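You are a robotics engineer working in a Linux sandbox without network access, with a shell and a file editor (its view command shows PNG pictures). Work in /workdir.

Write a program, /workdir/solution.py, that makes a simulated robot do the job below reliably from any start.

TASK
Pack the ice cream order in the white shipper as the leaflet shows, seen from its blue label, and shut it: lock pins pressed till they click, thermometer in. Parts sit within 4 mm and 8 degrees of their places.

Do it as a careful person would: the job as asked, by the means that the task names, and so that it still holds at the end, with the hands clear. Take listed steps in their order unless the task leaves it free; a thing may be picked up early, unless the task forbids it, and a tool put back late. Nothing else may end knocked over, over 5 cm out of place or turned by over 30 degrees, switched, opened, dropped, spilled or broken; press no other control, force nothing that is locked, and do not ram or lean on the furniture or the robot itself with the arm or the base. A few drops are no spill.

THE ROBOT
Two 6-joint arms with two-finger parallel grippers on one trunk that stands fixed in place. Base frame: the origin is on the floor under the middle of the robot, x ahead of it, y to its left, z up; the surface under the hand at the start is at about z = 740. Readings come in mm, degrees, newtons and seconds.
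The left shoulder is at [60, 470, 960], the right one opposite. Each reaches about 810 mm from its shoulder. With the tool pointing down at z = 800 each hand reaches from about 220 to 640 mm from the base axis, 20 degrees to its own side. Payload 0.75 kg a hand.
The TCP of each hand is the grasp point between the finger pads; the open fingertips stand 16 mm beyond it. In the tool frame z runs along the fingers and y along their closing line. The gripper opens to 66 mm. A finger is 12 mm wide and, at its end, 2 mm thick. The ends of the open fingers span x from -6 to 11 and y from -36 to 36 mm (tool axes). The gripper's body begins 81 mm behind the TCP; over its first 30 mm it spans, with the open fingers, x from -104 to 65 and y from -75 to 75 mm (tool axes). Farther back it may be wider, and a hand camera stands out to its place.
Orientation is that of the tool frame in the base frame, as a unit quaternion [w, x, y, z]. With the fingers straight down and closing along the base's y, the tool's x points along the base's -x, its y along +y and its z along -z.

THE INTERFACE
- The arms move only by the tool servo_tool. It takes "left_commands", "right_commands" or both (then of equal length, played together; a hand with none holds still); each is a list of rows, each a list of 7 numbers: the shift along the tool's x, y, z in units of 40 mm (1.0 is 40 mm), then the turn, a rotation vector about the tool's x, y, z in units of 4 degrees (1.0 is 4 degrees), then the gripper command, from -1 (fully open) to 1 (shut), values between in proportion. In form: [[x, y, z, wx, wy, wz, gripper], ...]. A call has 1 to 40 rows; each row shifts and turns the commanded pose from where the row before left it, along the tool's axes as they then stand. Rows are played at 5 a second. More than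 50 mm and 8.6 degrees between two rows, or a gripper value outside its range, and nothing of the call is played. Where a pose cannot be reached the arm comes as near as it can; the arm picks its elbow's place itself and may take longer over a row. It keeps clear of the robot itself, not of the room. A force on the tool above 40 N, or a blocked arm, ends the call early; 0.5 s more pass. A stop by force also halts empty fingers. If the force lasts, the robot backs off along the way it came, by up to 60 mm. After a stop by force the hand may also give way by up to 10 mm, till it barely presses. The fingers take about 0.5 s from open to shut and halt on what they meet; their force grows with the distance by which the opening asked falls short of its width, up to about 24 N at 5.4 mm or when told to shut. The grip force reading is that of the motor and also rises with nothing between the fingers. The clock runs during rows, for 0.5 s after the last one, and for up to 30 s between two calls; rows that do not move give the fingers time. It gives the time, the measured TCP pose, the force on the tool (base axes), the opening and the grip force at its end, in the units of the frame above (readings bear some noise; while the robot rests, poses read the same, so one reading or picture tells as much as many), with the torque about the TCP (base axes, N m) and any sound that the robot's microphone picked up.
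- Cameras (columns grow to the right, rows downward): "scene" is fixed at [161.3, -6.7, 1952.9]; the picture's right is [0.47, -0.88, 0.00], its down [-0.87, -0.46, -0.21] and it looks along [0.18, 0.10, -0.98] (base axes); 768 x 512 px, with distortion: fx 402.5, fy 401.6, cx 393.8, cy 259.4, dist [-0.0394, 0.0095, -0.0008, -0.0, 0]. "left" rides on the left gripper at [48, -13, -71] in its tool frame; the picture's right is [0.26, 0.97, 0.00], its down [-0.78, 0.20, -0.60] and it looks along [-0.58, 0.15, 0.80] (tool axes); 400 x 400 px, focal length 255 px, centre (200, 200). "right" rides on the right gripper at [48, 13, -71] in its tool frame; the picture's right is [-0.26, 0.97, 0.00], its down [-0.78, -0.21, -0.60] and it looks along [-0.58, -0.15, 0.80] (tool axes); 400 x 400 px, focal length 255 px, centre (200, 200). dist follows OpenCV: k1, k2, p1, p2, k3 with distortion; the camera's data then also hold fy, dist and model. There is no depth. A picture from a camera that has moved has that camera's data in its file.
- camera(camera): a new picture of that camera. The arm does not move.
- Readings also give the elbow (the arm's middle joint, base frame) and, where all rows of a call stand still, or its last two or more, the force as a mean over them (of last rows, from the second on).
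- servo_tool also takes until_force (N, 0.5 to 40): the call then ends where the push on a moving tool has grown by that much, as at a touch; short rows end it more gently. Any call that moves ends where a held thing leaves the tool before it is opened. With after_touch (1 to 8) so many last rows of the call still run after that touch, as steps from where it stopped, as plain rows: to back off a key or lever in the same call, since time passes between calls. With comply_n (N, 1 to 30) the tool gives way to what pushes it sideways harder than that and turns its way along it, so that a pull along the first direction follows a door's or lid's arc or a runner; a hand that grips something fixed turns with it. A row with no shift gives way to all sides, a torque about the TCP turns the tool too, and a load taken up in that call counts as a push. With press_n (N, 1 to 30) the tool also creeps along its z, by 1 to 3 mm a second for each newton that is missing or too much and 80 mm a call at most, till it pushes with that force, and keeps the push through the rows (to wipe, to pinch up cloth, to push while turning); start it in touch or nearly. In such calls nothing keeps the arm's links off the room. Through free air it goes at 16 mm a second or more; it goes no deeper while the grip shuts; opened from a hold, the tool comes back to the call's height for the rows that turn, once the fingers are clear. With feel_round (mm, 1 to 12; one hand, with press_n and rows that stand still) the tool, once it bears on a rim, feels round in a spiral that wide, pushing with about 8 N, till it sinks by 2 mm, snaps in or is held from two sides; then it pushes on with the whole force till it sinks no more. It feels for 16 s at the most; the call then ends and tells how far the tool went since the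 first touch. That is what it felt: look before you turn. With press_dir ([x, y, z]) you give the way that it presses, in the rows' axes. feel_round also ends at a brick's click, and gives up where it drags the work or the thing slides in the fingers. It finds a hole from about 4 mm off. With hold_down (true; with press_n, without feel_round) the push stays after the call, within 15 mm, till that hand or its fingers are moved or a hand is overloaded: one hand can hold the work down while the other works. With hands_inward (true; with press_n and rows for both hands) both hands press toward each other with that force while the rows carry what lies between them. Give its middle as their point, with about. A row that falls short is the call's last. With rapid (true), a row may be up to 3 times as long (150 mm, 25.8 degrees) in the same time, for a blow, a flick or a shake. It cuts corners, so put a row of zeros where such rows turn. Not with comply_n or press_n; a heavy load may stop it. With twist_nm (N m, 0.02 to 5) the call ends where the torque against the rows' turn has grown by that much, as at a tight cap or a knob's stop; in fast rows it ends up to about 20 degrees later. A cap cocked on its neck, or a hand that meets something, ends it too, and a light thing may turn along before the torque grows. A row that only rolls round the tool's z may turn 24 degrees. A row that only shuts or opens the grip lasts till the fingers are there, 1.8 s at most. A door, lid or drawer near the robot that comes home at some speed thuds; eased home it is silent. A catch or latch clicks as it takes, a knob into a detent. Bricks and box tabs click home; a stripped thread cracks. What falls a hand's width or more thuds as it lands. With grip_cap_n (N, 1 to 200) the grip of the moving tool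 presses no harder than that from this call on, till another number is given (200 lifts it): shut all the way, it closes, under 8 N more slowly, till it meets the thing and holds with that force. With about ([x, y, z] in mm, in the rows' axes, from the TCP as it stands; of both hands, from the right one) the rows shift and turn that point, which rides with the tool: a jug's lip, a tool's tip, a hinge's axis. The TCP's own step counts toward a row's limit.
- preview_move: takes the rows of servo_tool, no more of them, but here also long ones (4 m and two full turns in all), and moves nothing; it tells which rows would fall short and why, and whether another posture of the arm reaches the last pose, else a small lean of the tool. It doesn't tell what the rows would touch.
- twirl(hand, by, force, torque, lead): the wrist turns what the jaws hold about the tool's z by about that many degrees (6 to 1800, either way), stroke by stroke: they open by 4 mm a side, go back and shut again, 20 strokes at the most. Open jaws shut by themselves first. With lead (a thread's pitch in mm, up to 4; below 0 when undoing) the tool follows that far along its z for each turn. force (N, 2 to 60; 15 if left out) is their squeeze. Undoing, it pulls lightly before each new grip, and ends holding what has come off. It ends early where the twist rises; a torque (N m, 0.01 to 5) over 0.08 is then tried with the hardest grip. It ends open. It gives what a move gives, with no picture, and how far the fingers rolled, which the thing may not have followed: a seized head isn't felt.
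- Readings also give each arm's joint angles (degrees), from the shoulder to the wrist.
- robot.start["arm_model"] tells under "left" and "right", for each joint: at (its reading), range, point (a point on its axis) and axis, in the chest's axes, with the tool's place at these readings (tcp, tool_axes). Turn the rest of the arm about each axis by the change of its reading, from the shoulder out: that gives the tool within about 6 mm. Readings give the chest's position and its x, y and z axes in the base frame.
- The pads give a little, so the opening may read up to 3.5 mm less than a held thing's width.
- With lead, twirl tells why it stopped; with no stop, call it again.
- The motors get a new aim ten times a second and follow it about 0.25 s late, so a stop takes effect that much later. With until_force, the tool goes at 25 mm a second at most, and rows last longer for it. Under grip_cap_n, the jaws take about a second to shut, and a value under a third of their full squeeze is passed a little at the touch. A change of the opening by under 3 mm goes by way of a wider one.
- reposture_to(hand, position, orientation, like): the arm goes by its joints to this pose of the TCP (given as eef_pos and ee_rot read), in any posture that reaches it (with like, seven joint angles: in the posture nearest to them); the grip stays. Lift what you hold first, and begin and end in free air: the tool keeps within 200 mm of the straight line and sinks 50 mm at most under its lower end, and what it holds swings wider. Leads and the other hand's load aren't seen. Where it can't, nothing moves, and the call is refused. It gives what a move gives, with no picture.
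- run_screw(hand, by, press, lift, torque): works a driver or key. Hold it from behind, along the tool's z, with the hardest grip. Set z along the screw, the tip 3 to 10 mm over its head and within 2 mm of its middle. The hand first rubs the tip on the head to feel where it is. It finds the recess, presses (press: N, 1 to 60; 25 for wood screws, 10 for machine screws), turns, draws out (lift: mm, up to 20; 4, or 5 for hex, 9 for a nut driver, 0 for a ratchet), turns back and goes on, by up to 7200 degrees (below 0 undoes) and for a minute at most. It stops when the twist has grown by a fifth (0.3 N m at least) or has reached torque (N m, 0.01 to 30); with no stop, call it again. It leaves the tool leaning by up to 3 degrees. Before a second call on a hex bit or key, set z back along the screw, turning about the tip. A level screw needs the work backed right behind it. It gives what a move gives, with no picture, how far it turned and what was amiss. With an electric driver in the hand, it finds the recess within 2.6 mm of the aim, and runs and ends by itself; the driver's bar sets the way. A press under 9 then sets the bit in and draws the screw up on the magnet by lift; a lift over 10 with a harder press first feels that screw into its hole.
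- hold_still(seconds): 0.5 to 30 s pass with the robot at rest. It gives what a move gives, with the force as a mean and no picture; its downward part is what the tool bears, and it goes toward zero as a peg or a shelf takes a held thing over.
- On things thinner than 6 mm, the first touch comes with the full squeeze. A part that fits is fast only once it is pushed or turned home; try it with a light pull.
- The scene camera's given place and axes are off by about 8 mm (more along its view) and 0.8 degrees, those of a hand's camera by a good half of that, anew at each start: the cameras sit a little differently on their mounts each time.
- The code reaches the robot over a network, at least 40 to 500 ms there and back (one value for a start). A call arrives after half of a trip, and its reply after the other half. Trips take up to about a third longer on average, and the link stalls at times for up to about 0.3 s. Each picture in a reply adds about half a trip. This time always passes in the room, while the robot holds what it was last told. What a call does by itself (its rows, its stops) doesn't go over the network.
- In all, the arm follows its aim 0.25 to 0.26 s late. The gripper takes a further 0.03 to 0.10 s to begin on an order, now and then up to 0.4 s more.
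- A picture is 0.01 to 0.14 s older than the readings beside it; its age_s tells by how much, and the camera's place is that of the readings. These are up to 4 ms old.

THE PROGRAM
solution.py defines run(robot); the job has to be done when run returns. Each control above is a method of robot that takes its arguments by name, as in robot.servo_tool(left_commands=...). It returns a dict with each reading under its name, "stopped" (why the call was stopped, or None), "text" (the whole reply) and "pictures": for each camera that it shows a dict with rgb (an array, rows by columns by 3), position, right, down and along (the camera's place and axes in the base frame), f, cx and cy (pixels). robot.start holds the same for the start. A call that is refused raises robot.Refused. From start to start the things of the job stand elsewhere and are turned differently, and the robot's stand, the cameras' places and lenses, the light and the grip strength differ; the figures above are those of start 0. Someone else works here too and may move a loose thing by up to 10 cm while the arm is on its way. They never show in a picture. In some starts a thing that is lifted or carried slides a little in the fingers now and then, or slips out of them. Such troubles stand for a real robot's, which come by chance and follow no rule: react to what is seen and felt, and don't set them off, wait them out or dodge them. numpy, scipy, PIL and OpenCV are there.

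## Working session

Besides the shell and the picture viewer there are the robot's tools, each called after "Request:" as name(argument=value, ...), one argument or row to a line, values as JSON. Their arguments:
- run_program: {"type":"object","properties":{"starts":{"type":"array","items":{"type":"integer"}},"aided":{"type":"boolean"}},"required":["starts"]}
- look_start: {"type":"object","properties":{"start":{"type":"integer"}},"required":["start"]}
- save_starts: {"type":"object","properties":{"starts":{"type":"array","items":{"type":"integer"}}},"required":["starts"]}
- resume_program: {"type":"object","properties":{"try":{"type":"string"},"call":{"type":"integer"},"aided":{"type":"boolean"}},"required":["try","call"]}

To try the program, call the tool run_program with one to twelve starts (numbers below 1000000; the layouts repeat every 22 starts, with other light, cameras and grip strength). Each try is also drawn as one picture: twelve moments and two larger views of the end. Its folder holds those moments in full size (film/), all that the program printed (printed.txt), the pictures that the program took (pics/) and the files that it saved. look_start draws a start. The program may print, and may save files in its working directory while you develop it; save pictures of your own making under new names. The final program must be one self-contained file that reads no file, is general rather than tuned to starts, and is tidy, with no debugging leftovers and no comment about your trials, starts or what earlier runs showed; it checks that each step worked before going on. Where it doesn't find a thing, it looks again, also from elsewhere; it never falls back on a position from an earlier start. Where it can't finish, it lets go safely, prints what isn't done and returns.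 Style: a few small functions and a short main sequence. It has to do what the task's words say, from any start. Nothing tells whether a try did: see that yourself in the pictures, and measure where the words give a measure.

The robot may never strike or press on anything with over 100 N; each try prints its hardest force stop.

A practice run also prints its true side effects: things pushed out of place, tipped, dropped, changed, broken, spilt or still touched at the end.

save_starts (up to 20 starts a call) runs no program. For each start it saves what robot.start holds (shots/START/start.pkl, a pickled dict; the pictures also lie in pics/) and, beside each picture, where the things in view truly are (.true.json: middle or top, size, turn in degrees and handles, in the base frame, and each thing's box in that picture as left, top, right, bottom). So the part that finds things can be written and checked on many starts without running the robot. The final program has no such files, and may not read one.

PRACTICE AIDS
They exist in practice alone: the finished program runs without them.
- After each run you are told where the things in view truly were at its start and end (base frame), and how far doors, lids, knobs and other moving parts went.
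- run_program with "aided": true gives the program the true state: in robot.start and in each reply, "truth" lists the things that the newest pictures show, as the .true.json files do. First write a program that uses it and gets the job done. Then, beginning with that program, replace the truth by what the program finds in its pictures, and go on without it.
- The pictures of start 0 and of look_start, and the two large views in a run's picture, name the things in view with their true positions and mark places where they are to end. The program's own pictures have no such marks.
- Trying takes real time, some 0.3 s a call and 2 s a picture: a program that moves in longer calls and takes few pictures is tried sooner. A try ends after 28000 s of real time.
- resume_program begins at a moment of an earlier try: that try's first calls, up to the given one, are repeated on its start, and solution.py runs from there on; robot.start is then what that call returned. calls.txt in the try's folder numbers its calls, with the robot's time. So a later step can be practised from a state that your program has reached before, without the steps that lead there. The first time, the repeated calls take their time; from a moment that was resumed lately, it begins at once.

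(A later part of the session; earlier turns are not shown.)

```bash
cd /workdir && python dev/v.py 041_start141 "794 800 801 802 804 805" 3 1.3 2>&1 | head -5; cat dev/v.py | head -60
```

```text
# usage: v.py RUN "n n n" [cols] [scale]   overlays after the fit -> tmp/a.png (RUN:n picks another run; nb = before fit; nr = raw; n@thing,halfpx[,x,y,z] = zoom)
exec(open('/workdir/dev/load.py').read())
os.system('rm -f /workdir/tmp/a.png')
run=sys.argv[1];ns=sys.argv[2].split() if sys.argv[2]!='all' else [str(n) for n in numbers(run)];ims=[];labels=[]
for n in ns:
    if ':' in n: run,n=n.split(':')
    n,_,z=n.partition('@');k=min(numbers(run),key=lambda m:abs(m-int(n.rstrip('br'))+.1));labels.append(str(k))
    w,arm=load(run,k,n[-1]!='b');v=w.picture(arm);s=6 if z else 2;im=draw(v,w.parts() if n[-1]!='r' else [],s)
    if z:
        i,*p=z.split(',');t=w.things[int(i)];h=int(p[0]);c=v.project(carry(t.pose,[list(map(float,p[1:])) or t.shape.middle]))[0]
        im=cv2.resize(cv2.getRectSubPix(im,(2*h*s,)*2,tuple((c+.5)*s)),(800,800))
    ims.append(im[::-1,::-1].copy() if arm else im if z else cv2.resize(im,(1200,800))[:,200:1000].copy())
mont(ims,int(sys.argv[3]) if len(sys.argv)>3 else 4,'/workdir/tmp/a.png',float(sys.argv[4])/2 if len(sys.argv)>4 else .5,labels)
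```

View /workdir/tmp/a.png

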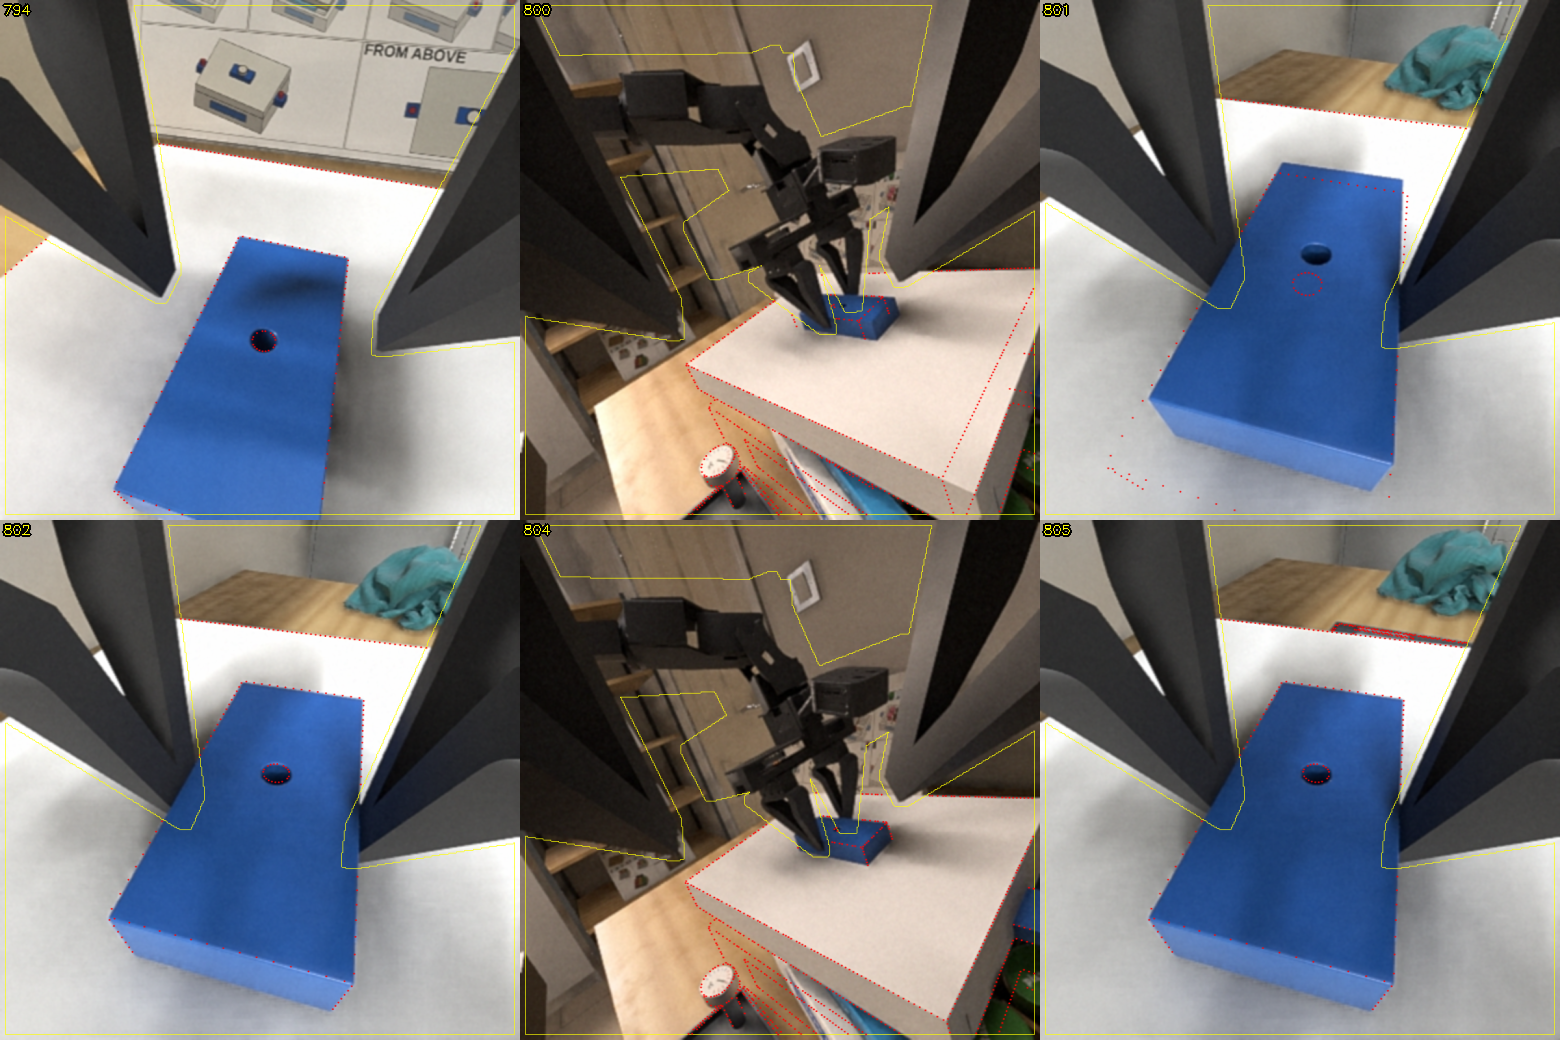

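```bash
cd /workdir && python dev/v.py 041_start141 "790 800b 804 804r" 2 2 2>&1 | head -5
```

```text
(no output)
```

View /workdir/tmp/a.png

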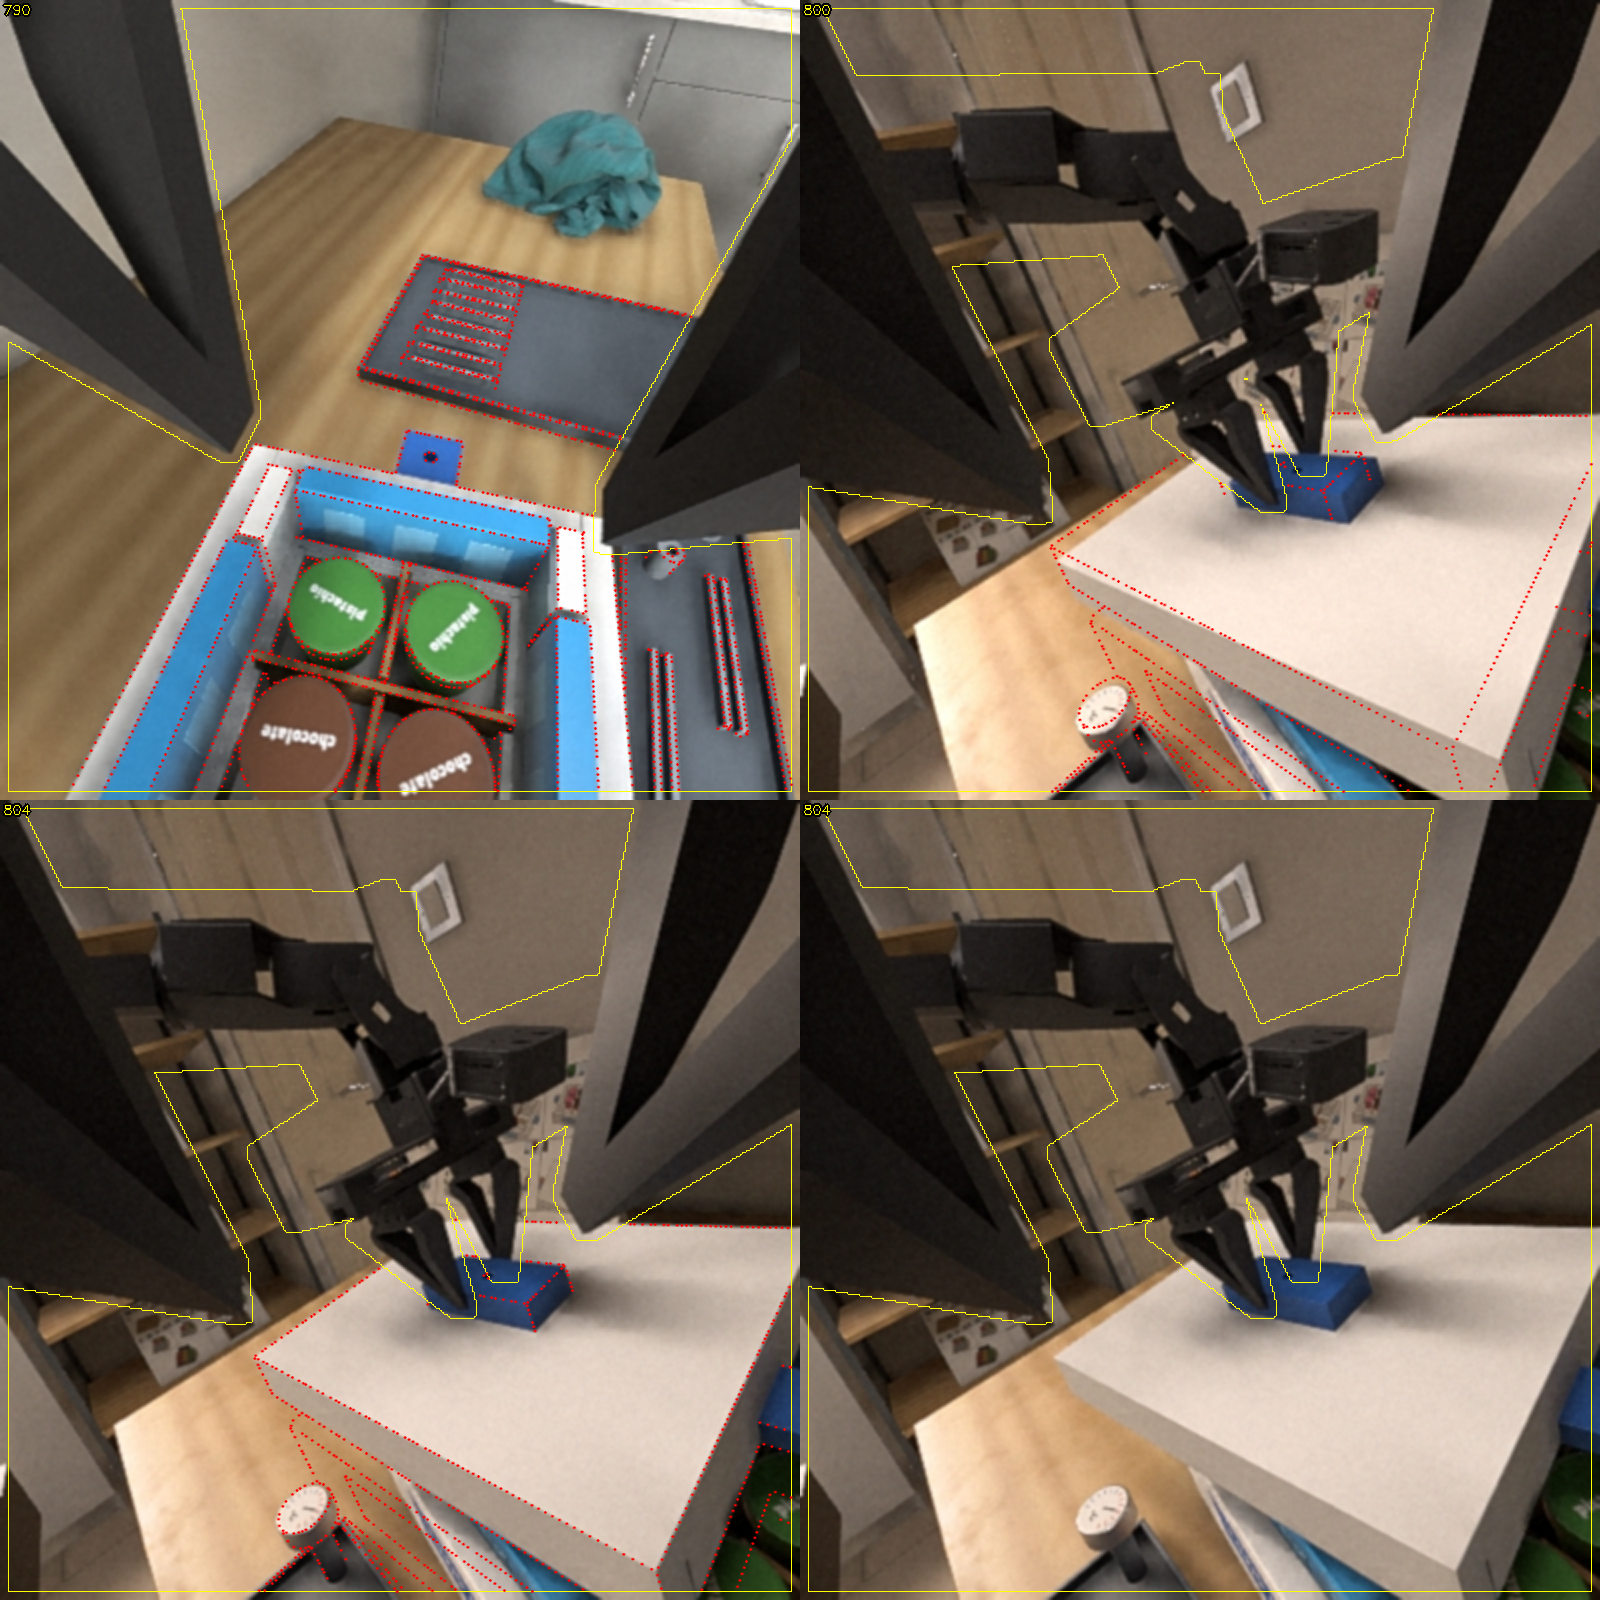

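```bash
cd /workdir && grep -n -E "^(79[0-9]|80[0-3])[ .:]" runs/041_start141/calls.txt | cut -c1-260 | head -20; ls runs/041_start141 | head; python dev/v.py 041_start141 "776 786 788 792 879" 3 1.3 2>&1 | head -5; cat src/h_moves.py | head -330
```

```text
790:790 1541.9 s camera
791:791 1547.4 s servo_tool
792:792 1547.6 s camera
793:793 1550.0 s servo_tool
794:794 1550.2 s camera
795:795 1552.4 s servo_tool
796:796 1553.7 s servo_tool
797:797 1554.9 s servo_tool
798:798 1557.0 s servo_tool
799:799 1563.1 s servo_tool
800:800 1563.3 s camera
801:801 1564.0 s camera
802:802 1566.7 s camera
803:803 1568.3 s servo_tool
calls.txt
d
film
film.png
notes.txt
pics
printed.txt
solution.py
# ---------------------------------------------------------------- getting about

TRUNK = np.array([158.0, 808.0])  # x and z of the trunk's upper front edge
KNUCKLES = np.array([(0, 27, -18), (0, -27, -18), (0, 53, -75), (0, -53, -75), (-77, 0, -116), (40, 0, -93)])


def strain(arm, joints):
    """A cost for postures that grows toward the arm's limits and where it met trouble; infinite beyond the limits."""
    angles = joints - arm.error
    costs, allowed = np.full(angles.shape[:-1], np.inf), ((angles > JOINT_LOW) & (angles < JOINT_HIGH)).all(-1)
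    angles = angles[allowed]
    room = norm(np.maximum(carry(tool_pose(arm.side, angles), KNUCKLES)[..., ::2] - TRUNK, 0), axis=2).min(1)
    _, _, elbow, roll, pitch, spin = angles.T
    excesses = [(52 - elbow) / 13, (37 - elbow) / 4, (elbow - 134) / 5, (30 - pitch) / 12,
                abs(roll) / 90, abs(spin) / 150, (90 - room) / 8]
    costs[allowed] = (np.square(np.maximum(excesses, 0)).sum(0) + np.where(room > 62, 0, np.inf)
                      + sum(3 * np.exp(-norm(angles - other, axis=1) / 30) for other in arm.shunned))
    return costs


def homeward(arm, tool):
    """The way from the wrist to the shoulder."""
    return SHOULDER * [1, arm.side, 1] - carry(tool, [0, 0, -HAND])


def reaching(arm, tool, pivot, span):
    """The tool's pose, leant about a pivot as far as it takes to keep the wrist within a span of the shoulder."""
    for _ in range(3):
        way = homeward(arm, tool)
        axis = np.cross(carry(tool, [0, 0, -HAND]) - pivot, unit(way))
        lean = min(np.degrees(max(norm(way) - span, 0) / norm(axis)), 10)
        tool = to_pose(np.r_[pivot, unit(axis) * lean]) @ at(*-pivot) @ tool
    way = homeward(arm, tool)
    return at(*unit(way) * max(norm(way) - span, 0)) @ tool


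def raised(arm, pose, height):
    """The pose lifted by a height, without stretching the arm any further if it is near its full length."""
    lifted = at(z=height) @ pose
    return reaching(arm, lifted, lifted[:3, 3], np.clip(norm(homeward(arm, pose)), 596, 600.5))


def holding(arm, pose):
    """The tool's pose that gives the held thing a pose; at the end of the arm's reach the thing leans a little."""
    return reaching(arm, pose @ inv(arm.held.local), pose[:3, 3], 599)


def hand_points(arm):
    """Points all over the hand and what it holds, in the tool's frame."""
    points = [finger_points(max(arm.width, arm.opening)), PALM_POINTS]
    if arm.held:
        points.append(carry(arm.held.local, arm.held.shape.points[::5]))
    return np.vstack(points)


def elbow_room(arm, joints):
    """How far the arm keeps from the other one in each posture."""
    frames = link_frames(arm.side, joints)
    points = np.concatenate([carry(frames[-1], hand_points(arm)[::3]), carry(frames[-1], PALM.corners),
                             carry(frames[2], LINKS[2].points[::20])], -2)
    others = arm.other.parts() + [(thing.shape, thing.pose) for thing in [arm.other.held] if thing]
    return np.min([shape.distance(carry(inv(pose), points.reshape(-1, 3))).reshape(len(joints), -1).min(1)
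                   for shape, pose in others], 0)


def way_to(world, arm, goal):
    """Joint angles up from where the hand is, over everything, and down to a pose."""
    terrain, points = world.terrain(), hand_points(arm)
    for level in TABLE + np.arange(20 if arm.held else 110, 300, 15):
        up, down = (solve_joints(arm.side, np.array([raised(arm, end, height) for height in climb(
            level - carry(end, points)[:, Z].min())])) for end in (arm.pose, goal))
        over = joint_way(arm.side, up[-1], down[-1])
        if terrain.gap(carry(tool_pose(arm.side, np.vstack([up[-1], over])), points), 22).min() > 20:
            return np.vstack([up, over, down[::-1]])
    raise Trouble(f"the {arm.name} arm has no free way")


def climb(height):
    """Heights for the rows of a rise that begins gently."""
    heights = [0.0]
    while heights[-1] < height:
        heights.append(min(heights[-1] + min(5 + 0.6 * heights[-1], 25), height))
    return heights


def travel(world, arm, goal):
    """Takes the hand to a pose; the other arm steps back first if it is in the way."""
    path = way_to(world, arm, goal)
    if elbow_room(arm, path).min() < 45:
        step_back(world, arm.other)
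    arm.follow(path)


def step_back(world, arm):
    arm.follow(way_to(world, arm, at(330, 450 * arm.side, 980) @ about(Y, 180)))


def park(world, arm):
    """Swings the arm off the table, where it hides nothing from the scene camera."""
    arm.follow(way_to(world, arm, at(20, 250 * arm.side, 1020) @ about(Z, -100 * arm.side) @ about(Y, 180)))


FOCUS = np.array([12.0, 0.0, 70.0])


def viewpoint(world, arm, point, distance, dislike):
    """A cost and a free pose from which the arm's camera sees the point; dislike rates sight lines and postures."""
    yaw, pitch, roll, far = RANDOM.uniform([-180, -30, -20, 0.9], [180, 60, 20, 2.2], (4000, 4)).T
    turns = about(Z, yaw) @ about(X, roll) @ about(Y, 180 - pitch)
    eye = arm.camera.local[:3, 3]
    sights = carry(turns, unit(FOCUS - eye))
    poses = at(*(point - sights * far[:, None] * distance - carry(turns, eye)).T) @ turns
    joints = solve_joints(arm.side, poses)
    costs = strain(arm, joints) / 3 + np.nan_to_num(
        4 * abs(far - 1) + dislike(sights, joints) + abs(joints - arm.joints).max(1) / 120)
    best = np.argsort(costs)[:min(300, np.isfinite(costs).sum())]
    terrain, points = world.terrain(), carry(poses[best], np.vstack([finger_points(OPEN), PALM_POINTS]))
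    rays = point - sights[best, None] * np.arange(50, 250, 8)[:, None]
    best = best[(terrain.gap(points, 22) > 25) & (abs(points[..., X] - 445).max(1) < 295) & (terrain.gap(rays, 4) > 0)]
    for k in best:
        if elbow_room(arm, joints[k:k + 1]) > 60:
            if not arm.other.held or elbow_room(arm, way_to(world, arm, poses[k])).min() >= 45:
                return costs[k], poses[k]
    return np.inf, None


def from_above(sights, joints):
    return 8 * (1 + sights[:, Z])


def aslant(sights, joints):
    return 8 * abs(sights[:, Z] + 0.8)


def inspect(world, point, distance, dislike=from_above):
    """A view of a point by the free arm that can see it best, or else by the scene camera."""
    choices = [(*viewpoint(world, arm, point, distance, dislike), arm) for arm in world.arms if not arm.held]
    _, pose, arm = min(choices, key=lambda choice: choice[0])
    if pose is None:
        return world.look()
    arm.opening = OPEN
    travel(world, arm, pose)
    return world.look(arm)
```

View /workdir/tmp/a.png

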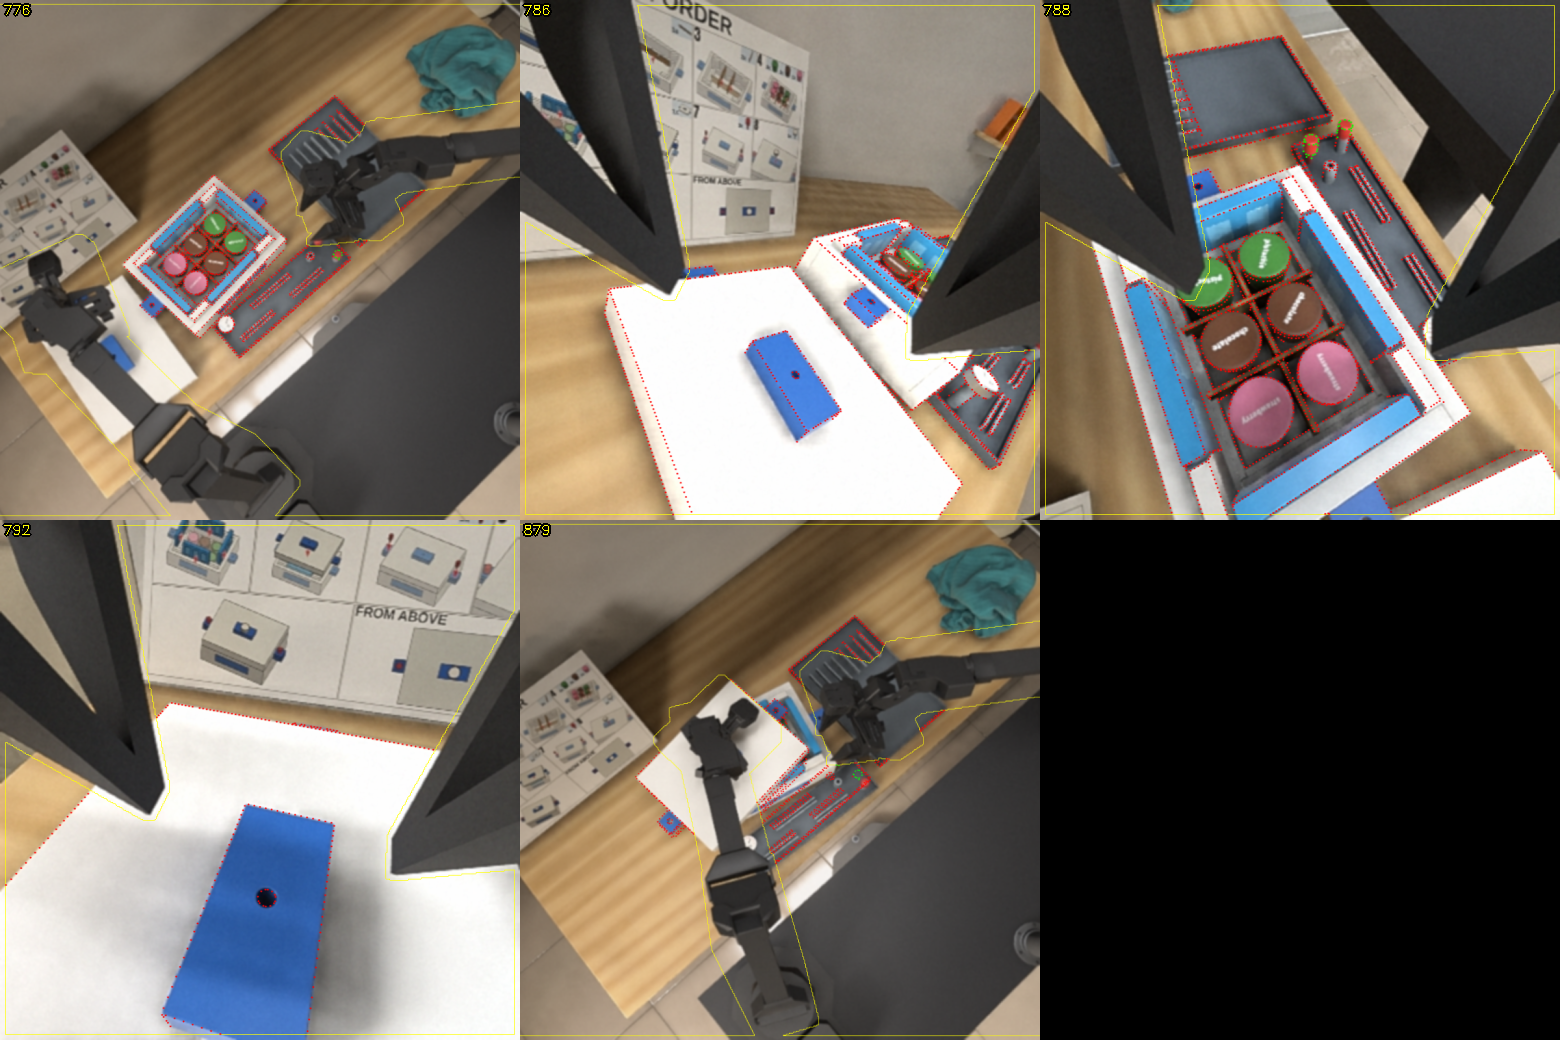

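```bash
cd /workdir && cat src/z_main.py | head -200; cat src/i_find.py | head -420
```

```text
# ---------------------------------------------------------------- the job

def take_stock(world):
    """Draws the empty hands clear, and finds again what is lost or no longer shows in its place."""
    for arm in world.arms:
        if arm.held:
            with contextlib.suppress(Trouble):
                check_hold(arm)
        if not arm.held and arm.opening < OPEN:
            withdraw(world, arm)
    world.look()
    for thing in world.things:
        if not thing.found or thing.misses > 1 and not thing.home and thing.parent not in world.arms:
            note("STOCK", thing.name, thing.found, thing.misses)  #D
            find_again(world, thing)


def review(world):
    """Looks over the packed parts; those that do not sit right are to be done again."""
    packed = [thing for thing in world.things if thing.home]
    for thing in packed:
        thing.loosen(1, 1, 1)
    views = [inspect(world, point, 300) for point in carry(world.shipper.pose, [(-70, 0, 80), (70, 0, 80)])]
    for thing in packed:
        note("review", thing.name, *thing.home.misfit(thing.pose), [view.shares.get(thing) and round(float(view.shares[thing]), 2) for view in views])  #D
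        if thing in world.cups + world.bricks and not world.lid.parent:
            verify(world, thing, views)
        elif all(view.shows(thing, MISS) is False for view in views):
            thing.found = False
        elif not any(view.shows(thing) for view in views):
            continue
        if not (thing.found and thing.home.holds(thing, 1.3)):
            thing.home = None
    return all(thing.home for thing in packed)


def secure_pins(world):
    """Puts pins that balance on their tips right beside a tray into the rack's sockets, lest a nudge topple them."""
    for pin in world.pins:
        tip = pin.pose[:3, 3]
        if pin.pose[Z, Z] > 0.9 and tip[Z] < TABLE + 4 < world.terrain(pin).height(tip, 10):
            if sockets := free_sockets(world, pin):
                with contextlib.suppress(Unreachable):
                    bring(world, pin, sockets)


def prepare(world, kinds):
    """Makes ready to pack things of these kinds."""
    for arm in world.arms:
        if arm.held and arm.held.kind not in kinds:
            set_aside(world, arm.held, [arm])
    if not (world.left.held or world.right.held or world.lid.parent):
        secure_pins(world)
    draw_near(world)
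    if LID in kinds and not world.lid.parent:
        make_room(world, [world.shipper.pose])


def fill(world, seats):
    """Puts the part that is nearest to hand in one of the seats."""
    kinds = [seat.kind for seat in seats]
    prepare(world, kinds)
    spare = [thing for thing in world.things if not thing.home and thing.kind in kinds]
    spare.sort(key=lambda thing: (thing.parent not in world.arms, abs(thing.middle - world.shipper.middle)[Y]))
    for thing in spare:
        with contextlib.suppress(Unreachable):
            seat = bring(world, thing, [seat for seat in seats if seat.kind is thing.kind])
            thing.put(thing.pose, seat.host)
            thing.loosen(1, 1, 1)
            if thing.kind is PIN:
                press_home(world, thing, seat)
            thing.home, world.left.shunned, world.right.shunned = seat, [], []
            verdict(world, thing, thing.home)  #D
            return
    raise Trouble(f"the {spare[0].name} cannot be grasped as it lies")


def advance(world):
    """Does the next bit of the job; tells whether all is done and checked."""
    if not world.room:
        survey(world)
    take_stock(world)
    for seats in filter(None, map(world.open_seats, world.steps)):
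        if seats[0].kind is not LID or world.lid.parent or review(world):
            fill(world, seats)
        return False
    return review(world)


def clear_hands(world):
    """Sets down what is still held, and takes the hands away."""
    for arm in world.arms * 3:
        with contextlib.suppress(Trouble, world.robot.Refused):
            if arm.held:
                set_aside(world, arm.held, [arm])
            if arm.opening < OPEN:
                withdraw(world, arm)
    for arm in world.arms:
        with contextlib.suppress(Trouble, world.robot.Refused):
            step_back(world, arm)


def run(robot):
    robot = Logged(robot)  #D
    world, tries, done = World(robot), collections.Counter(), False
    resume(robot, world)  #D
    while not done and tries[len(world.open_seats())] < 8:
        tries[len(world.open_seats())] += 1
        try:
            done = advance(world)
        except (Trouble, robot.Refused, ValueError) as trouble:
            print(f"Mishap: {trouble}.")
            for arm in world.arms:
                arm.shunned.append(arm.angles)
            note("MISHAP", trouble)  #D
            checkpoint(world, "mishap")  #D
    clear_hands(world)
    kinds = [seat.kind for seat in world.open_seats()]
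    parts = [thing.name for thing in world.things if thing.kind in kinds and not thing.home]
    print("The order is packed and shut." if done else f"Not done: {', '.join(parts) or 'the last check'}.")
    finish(world)  #D
# ---------------------------------------------------------------- finding things

AREA = (np.array([210.0, -720.0]), np.array([810.0, 880.0]))


def laden(world, thing):
    """The shape of a thing together with all that rides on it."""
    load = [Solid(*np.split(carry(part.local, solid.corners), 2), solid.colour)
            for part in world.things if part.parent is thing for solid in part.shape.solids]
    return Shape(thing.shape.solids + load) if load else thing.shape


def resting_poses(terrain, stance, yaws, area, tile, stride):
    """Groups of poses, tile by tile and yaw by yaw, in which a thing may rest in an area."""
    steps = grid(*[np.arange(0, tile, stride)] * 2)
    for corner in grid(*(np.arange(low, high, tile) for low, high in zip(*area))):
        spots = corner + steps
        heights = terrain.height(spots[:, None] + grid([-3, 3], [-3, 3])).min(1)
        for yaw in yaws:
            yield at(*spots.T, heights) @ about(Z, yaw) @ stance


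def yaws_for(kind, stance, step):
    """The yaws that make a difference to a thing in a stance."""
    return np.arange(0, 360 / len(kind.spins) if abs(stance[Z, Z]) > 0.9 else 360, step)


def fittings(world, kind):
    """The poses in which a thing would sit in a socket or a seat."""
    return ([world.rack.pose @ socket for socket in kind.sockets]
            + [seat.pose for seat in world.open_seats() if seat.kind is kind and world.room])


def oddness(world, thing, pose):
    """How far a thing with this pose would hover, or stick in the table or in other things, unless it is in a hole."""
    def gap(shape, place):
        return min(shape.distance(carry(inv(place) @ pose, thing.shape.points)).min(),
                   thing.shape.distance(carry(inv(pose) @ place, shape.points)).min())

    height = carry(pose, thing.shape.corners)[:, Z].min() - TABLE
    if pose[Z, Z] > 0.9 and any(norm((fitting - pose)[:2, 3]) < 10 for fitting in fittings(world, thing.kind)):
        return -height
    return abs(min(height, *itertools.starmap(gap, world.parts(thing))))


def haunts(world, kind, area):
    """For each stance, the groups of poses in which a thing may be in an area."""
    terrain, extras = world.terrain(), [pose[None] for pose in fittings(world, kind)]
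    for stance in kind.stances:
        yaws = yaws_for(kind, stance, 24 if kind.shape.radius < 50 else 10)
        yield [*resting_poses(terrain, stance, yaws, area, 210, 10), *extras]
        extras = []


def tumbles(thing, pose):
    """Groups of poses, turn by turn, in which a thing that fell may lie askew near a pose."""
    shape, is_round = thing.shape, thing.kind.spins == ROUND
    spots = carry(pose, shape.middle) + grid(range(-3, 4), range(-3, 4), range(-3, 7)) * (9 + shape.radius / 40)
    for base in [pose] if is_round else [pose, thing.pose]:
        for way, tilt, yaw in RANDOM.uniform(-1, 1, (250, 3)) * [90, 50, 180 if is_round else 15]:
            turn = about(Z, way) @ about(X, tilt) @ about(Z, yaw - way) @ at(*-carry(base, shape.middle)) @ base
            yield at(*spots[spots[:, Z] + carry(turn, shape.corners)[:, Z].min() > TABLE - 10].T) @ turn


def polish(world, thing, rating, pose, views):
    """Fits a rough pose to earlier views; gives a better rating and the better pose."""
    belief, screens = world.belief, world.parts(thing)
    before = belief.mean.copy(), belief.cov.copy(), thing.base, thing.parent
    for view in views:
        view.camera = Tripod(view.pose)
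    for size in (6, 3):
        thing.put(pose)
        thing.doubt(size * np.repeat([1, 50 / thing.shape.radius], 3), at(*thing.middle))
        for view in views:
            fit(view, thing, screens, 0.4)
            thing.doubt([1, 1, 1, 0, 0, 0], np.eye(4))
        pose = thing.pose
    shares = [share for view in views if (share := fit(view, thing, screens, 2)) is not None]
    belief.mean, belief.cov, thing.base, thing.parent = before
    return (rating + sum(shares) / (len(shares) + 0.3)) / 2 - max(oddness(world, thing, pose) - 3, 0) / 60, pose


def apart(world, thing, finds):
    """The finds whose place is taken neither by another thing nor by an earlier find."""
    taken = world.parts()
    for rating, pose in finds:
        if all(shape.distance(carry(inv(place) @ pose, thing.shape.bulk)) > 1.5 for shape, place in taken):
            taken.append((thing.shape, pose))
            yield rating, pose


def fallen_near(world, thing, views, finds):
    """Polished finds, upright or askew, near the best of some rough ones."""
    for find in finds[:3 // len(thing.kind.stances)]:
        askew = hunt(views, thing.shape, tumbles(thing, find[1]), np.ones(6))
        for rating, pose in [find] + [other for other in askew if oddness(world, thing, other[1]) < 16][:4]:
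            yield polish(world, thing, rating, pose, views)


def sift(thing, finds):
    """The finds, best first, without those that are much the same as a better one."""
    kept = []
    for rating, pose in sorted(finds, key=lambda find: -find[0]):
        if all(max(Place(thing.kind, None, other, 0).misfit(pose)) > 15 for _, other in kept):
            kept.append((rating, pose))
    return kept


def candidates(world, thing, views, area):
    """Likely poses of a lost thing in an area, best first, with their ratings."""
    finds = []
    for view in views:
        view.discount(world.parts())
    for groups in haunts(world, thing.kind, area):
        rough = list(apart(world, thing, hunt(views, laden(world, thing), groups)))
        if thing.kind.tips and world.room and area is not AREA:
            rough = list(fallen_near(world, thing, views, rough))
        finds = sift(thing, finds + rough)
        if finds and finds[0][0] > 0.35 and area is AREA:
            break
    note("candidates", thing.name, *[(round(float(r), 2), carry(p, thing.shape.middle).round(), round(float(np.degrees(np.arccos(np.clip(p[2, 2], -1, 1)))))) for r, p in finds[:3]], [getattr(v, "number", 0) for v in views][:4])  #D
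    return finds


def headed(pose, heading):
    """The pose, turned about if its x runs against the heading."""
    return pose @ about(Z, 180) if pose[:3, X] @ heading < 0 else pose


def examine(world, thing, pose):
    """Looks closely whether a thing has about this pose, twice if it is easily mistaken; gives the views."""
    if len(thing.kind.spins) == 1:
        pose = headed(pose, thing.pose[:3, X])
    tricky = thing.kind in PEGS or pose[Z, Z] < 0.9 or bool(world.room and thing.kind.tips)
    thing.put(pose)
    thing.loosen(6, 5, thing.kind.tips)
    thing.doubt([0, 0, 4 * tricky, 0, 0, 0], np.eye(4))
    thing.found, sights, views = True, [], []

    def sameness(lines, joints):
        return aslant(lines, joints) + sum(8 * np.exp(-3 * norm(lines - sight, axis=1)) for sight in sights)

    for least in (0.62, 0.62) if tricky else (MATCH,):
        if thing.found:
            views.append(inspect(world, thing.middle, 150 + thing.shape.radius, sameness))
            sights.append(unit(thing.middle - views[-1].pose[:3, 3]))
            thing.found = bool(views[-1].shows(thing, least))
    if thing.kind in PEGS and oddness(world, thing, thing.pose) > 14:
        thing.found = False
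    return views


def find(world, thing, views, area):
    """Examines the likeliest places of a thing, and what lies around them, till one proves right."""
    last, earlier = thing.pose, [] if area is AREA else views
    for _, pose in candidates(world, thing, views, area)[:3]:
        fresh, spot = examine(world, thing, pose), thing.middle[:2]
        if not thing.found:
            for rating, nearby in candidates(world, thing, earlier + fresh, (spot - 210, spot + 200))[:1]:
                if rating > 0.3:
                    examine(world, thing, nearby)
        if thing.found:
            return
    thing.put(last)


def find_again(world, thing):
    """Searches for a thing in its last place, then near that, then all over the table."""
    last = np.r_[np.clip(thing.middle[:2], *AREA), TABLE]
    fall = max(world.terrain(thing).gap(carry(thing.pose, thing.shape.corners), 0), 0)
    views = examine(world, thing, at(z=-fall) @ thing.pose) if thing.middle[Z] > TABLE else []
    if views and not thing.found:
        views += [inspect(world, last, 380), inspect(world, last, 380, aslant)]
        find(world, thing, views, (last[:2] - 210, last[:2] + 200))
    for dislike in (from_above, aslant):
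        if not thing.found:
            views = [inspect(world, point, 400, dislike) for point in grid([350, 550], range(-400, 700, 250), [TABLE])]
            for arm in world.arms:
                (step_back if arm.held else park)(world, arm)
            find(world, thing, [world.look()] + views, AREA)
    if not thing.found:
        raise Trouble(f"the {thing.name} is not to be found")


def locate(world, view, shape, yaws, stride, reach):
    """The likeliest pose of a large shape on the free part of the table."""
    terrain, core = world.terrain(), grid([-0.7, 0, 0.7], [-0.5, 0.5], [0]) * shape.high
    view.discount(world.parts())
    groups = (poses[terrain.height(carry(poses, core)).max(1) == TABLE]
              for poses in resting_poses(Terrain([]), np.eye(4), yaws, AREA, 315, stride))
    _, best = hunt([view], shape, groups, reach=reach)[0]
    return hunt([view], shape, best @ about(Z, [[0], [180]] * 6))[0][1]


def find_furniture(world, view):
    """Finds the shipper, the lid and the two trays, with what stands in their slots."""
    for thing, load, *search in ((world.lid, [], range(0, 180, 12), 15, 5),
                                 (world.shipper, [], range(0, 180, 12), 15, 5),
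                                 (world.tray, zip(world.bricks, TRAY_SLOTS), range(0, 360, 12), 15, 5),
                                 (world.rack, zip(world.dividers, RACK_SLOTS), range(0, 360, 5), 9, 2)):
        for part, slot in load:
            part.put(thing.pose @ slot, thing)
            part.loosen(1.5, 0.5)
            part.found = True
        thing.shape = laden(world, thing)
        thing.put(headed(locate(world, view, thing.shape, *search), thing.heading))
        thing.loosen(25, 3)
        thing.found = (fit(view, thing, world.parts(), 0.3) or 0) >= 0.3
        thing.shape = thing.kind.shape
        note("furniture", thing.name, thing.found, to_step(thing.pose))  #D


def fit_fingers(world, arm):
    """Learns how a hand's camera sits on its mount from where it sees the fingers."""
    fingers, view = Thing(world.belief, "fingers", Kind(fingers_shape(arm.width))), world.picture(arm, masked=False)
    fingers.put(arm.pose, arm)

    def share(ahead, least=2.0):
        belief.mean = prior + ties * (ahead - prior[depth])
        return fit(view, fingers, [], least) or 0

    belief, depth = world.belief, arm.camera.slot.start + Z
    prior, ties = belief.mean, belief.cov[depth] / belief.cov[depth, depth]
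    fitted = share(max(range(-24, 25, 6), key=share), 0.92) >= 0.92
    belief.mean = belief.mean if fitted else prior
    note("fingers", fitted, world.belief.mean[arm.camera.slot])  #D
    return fitted


def calibrate(world, arm, points):
    """Learns the errors of an arm and its camera from views of the points in varied postures."""
    views, postures, fitted = [], [], False

    def sameness(sights, joints):
        return from_above(sights, joints) / 2 + sum(
            3 * np.exp(-norm((joints - other)[:, 3:] / [25, 25, 70], axis=1)) for other in postures)

    for point in points:
        _, pose = viewpoint(world, arm, point, 380, sameness)
        if pose is not None:
            travel(world, arm, pose)
            fitted = fitted or fit_fingers(world, arm)
            for part in world.dividers + world.bricks:
                part.loosen(0.7, 0.3)
            views.append(world.look(arm, 0.68))
            postures.append(arm.joints)
    note("offset", world.belief.mean[arm.offset], np.sqrt(np.diag(world.belief.cov))[arm.offset], world.belief.mean[arm.camera.slot])  #D
    return views


def check_rack(world, views):
    """Makes sure, by close views, that the rack's two ends have not been mistaken for each other."""
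    rack = world.rack
    same, turned = (polish(world, rack, 0, pose, views)[0] for pose in rack.pose @ about(Z, [0, 180]))
    note("rack", same, turned)  #D
    if turned > max(same, 0.3):
        rack.heading = -rack.pose[:3, X]
        raise Trouble("the divider rack stands the other way round")


def check_views(world, *series):
    """Makes sure that each series of views matches well on the whole, and each large part in some view."""
    views = sum(series, [])
    typical = [np.median([0] + [share for view in own for share in view.shares.values() if share]) for own in series]
    best = [max((view.shares.get(thing) or 0 for view in views), default=0)
            for thing in (world.shipper, world.lid, *world.dividers, *world.bricks)]
    if min(typical + best) < world.demand:
        world.demand -= 0.02
        raise Trouble("the first pictures do not agree")


def label_odds(world, turn):
    """How blue the label's place is with the shipper's frame turned so; undecided if it cannot be seen."""
    def dislike(sights, joints):
        return 6 * norm(sights - unit(pose[:3, :3] @ [0, 1, -1]), axis=1) + 20 * (sights @ pose[:3, Y] < 0.2)

    pose = world.shipper.pose @ turn
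    view = inspect(world, carry(pose, LABEL.middle), 280, dislike)
    pose = world.shipper.pose @ turn
    if unit(carry(pose, LABEL.middle) - view.pose[:3, 3]) @ pose[:3, Y] < 0.15:
        return 0.25
    return Marks(view, LABEL, pose, world.parts()).tint(view, pose, 0.25)


def find_label(world):
    """Turns the shipper's frame so that the blue label is on its -y side."""
    shipper = world.shipper
    near, far = sorted(about(Z, [0, 180]), key=lambda turn: -(shipper.pose @ turn)[:2, Y].sum())
    odds = label_odds(world, near)
    note("label", odds)  #D
    if odds < 0.5:
        odds -= label_odds(world, far)
        note("label", odds)  #D
    if abs(odds) < 0.15:
        raise Trouble("the shipper's label is not to be seen")
    shipper.put(shipper.pose @ (near if odds > 0 else far))
    shipper.loosen(3, 1)


def survey(world):
    """Finds everything, and learns the arms' errors on the way."""
    world.belief.forget()
    for thing in world.things:
        thing.found = False
    for arm in world.arms:
        arm.take_command()
        park(world, arm)
    scene = world.picture()
    find_furniture(world, scene)
    shipper, rack, tray = world.shipper.middle, world.rack.pose, world.tray.pose
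    left = calibrate(world, world.left, [shipper, world.lid.middle, shipper,
                                         *carry(rack, [(130, 0, 0), (-50, 0, 0), (-230, 0, 0)])])
    check_rack(world, left[-3:])
    step_back(world, world.left)
    right = calibrate(world, world.right, carry(tray, [(50, 100, 40), (50, 0, 40), (0, 200, 40), (-100, 80, 0),
                                                       (-100, -150, 0), (100, -200, 0)]))
    check_views(world, left, right)
    scene.pose = world.scene.pose
    for thing in world.things:
        if not thing.found:
            find(world, thing, [scene] + left[-3:] + right[-3:], AREA)
    find_label(world)
    corners = np.vstack([carry(thing.pose, thing.shape.corners) for thing in world.things[:4]])[:, :2]
    world.room = corners.min(0), np.array([BACK, corners[:, Y].max()])
```

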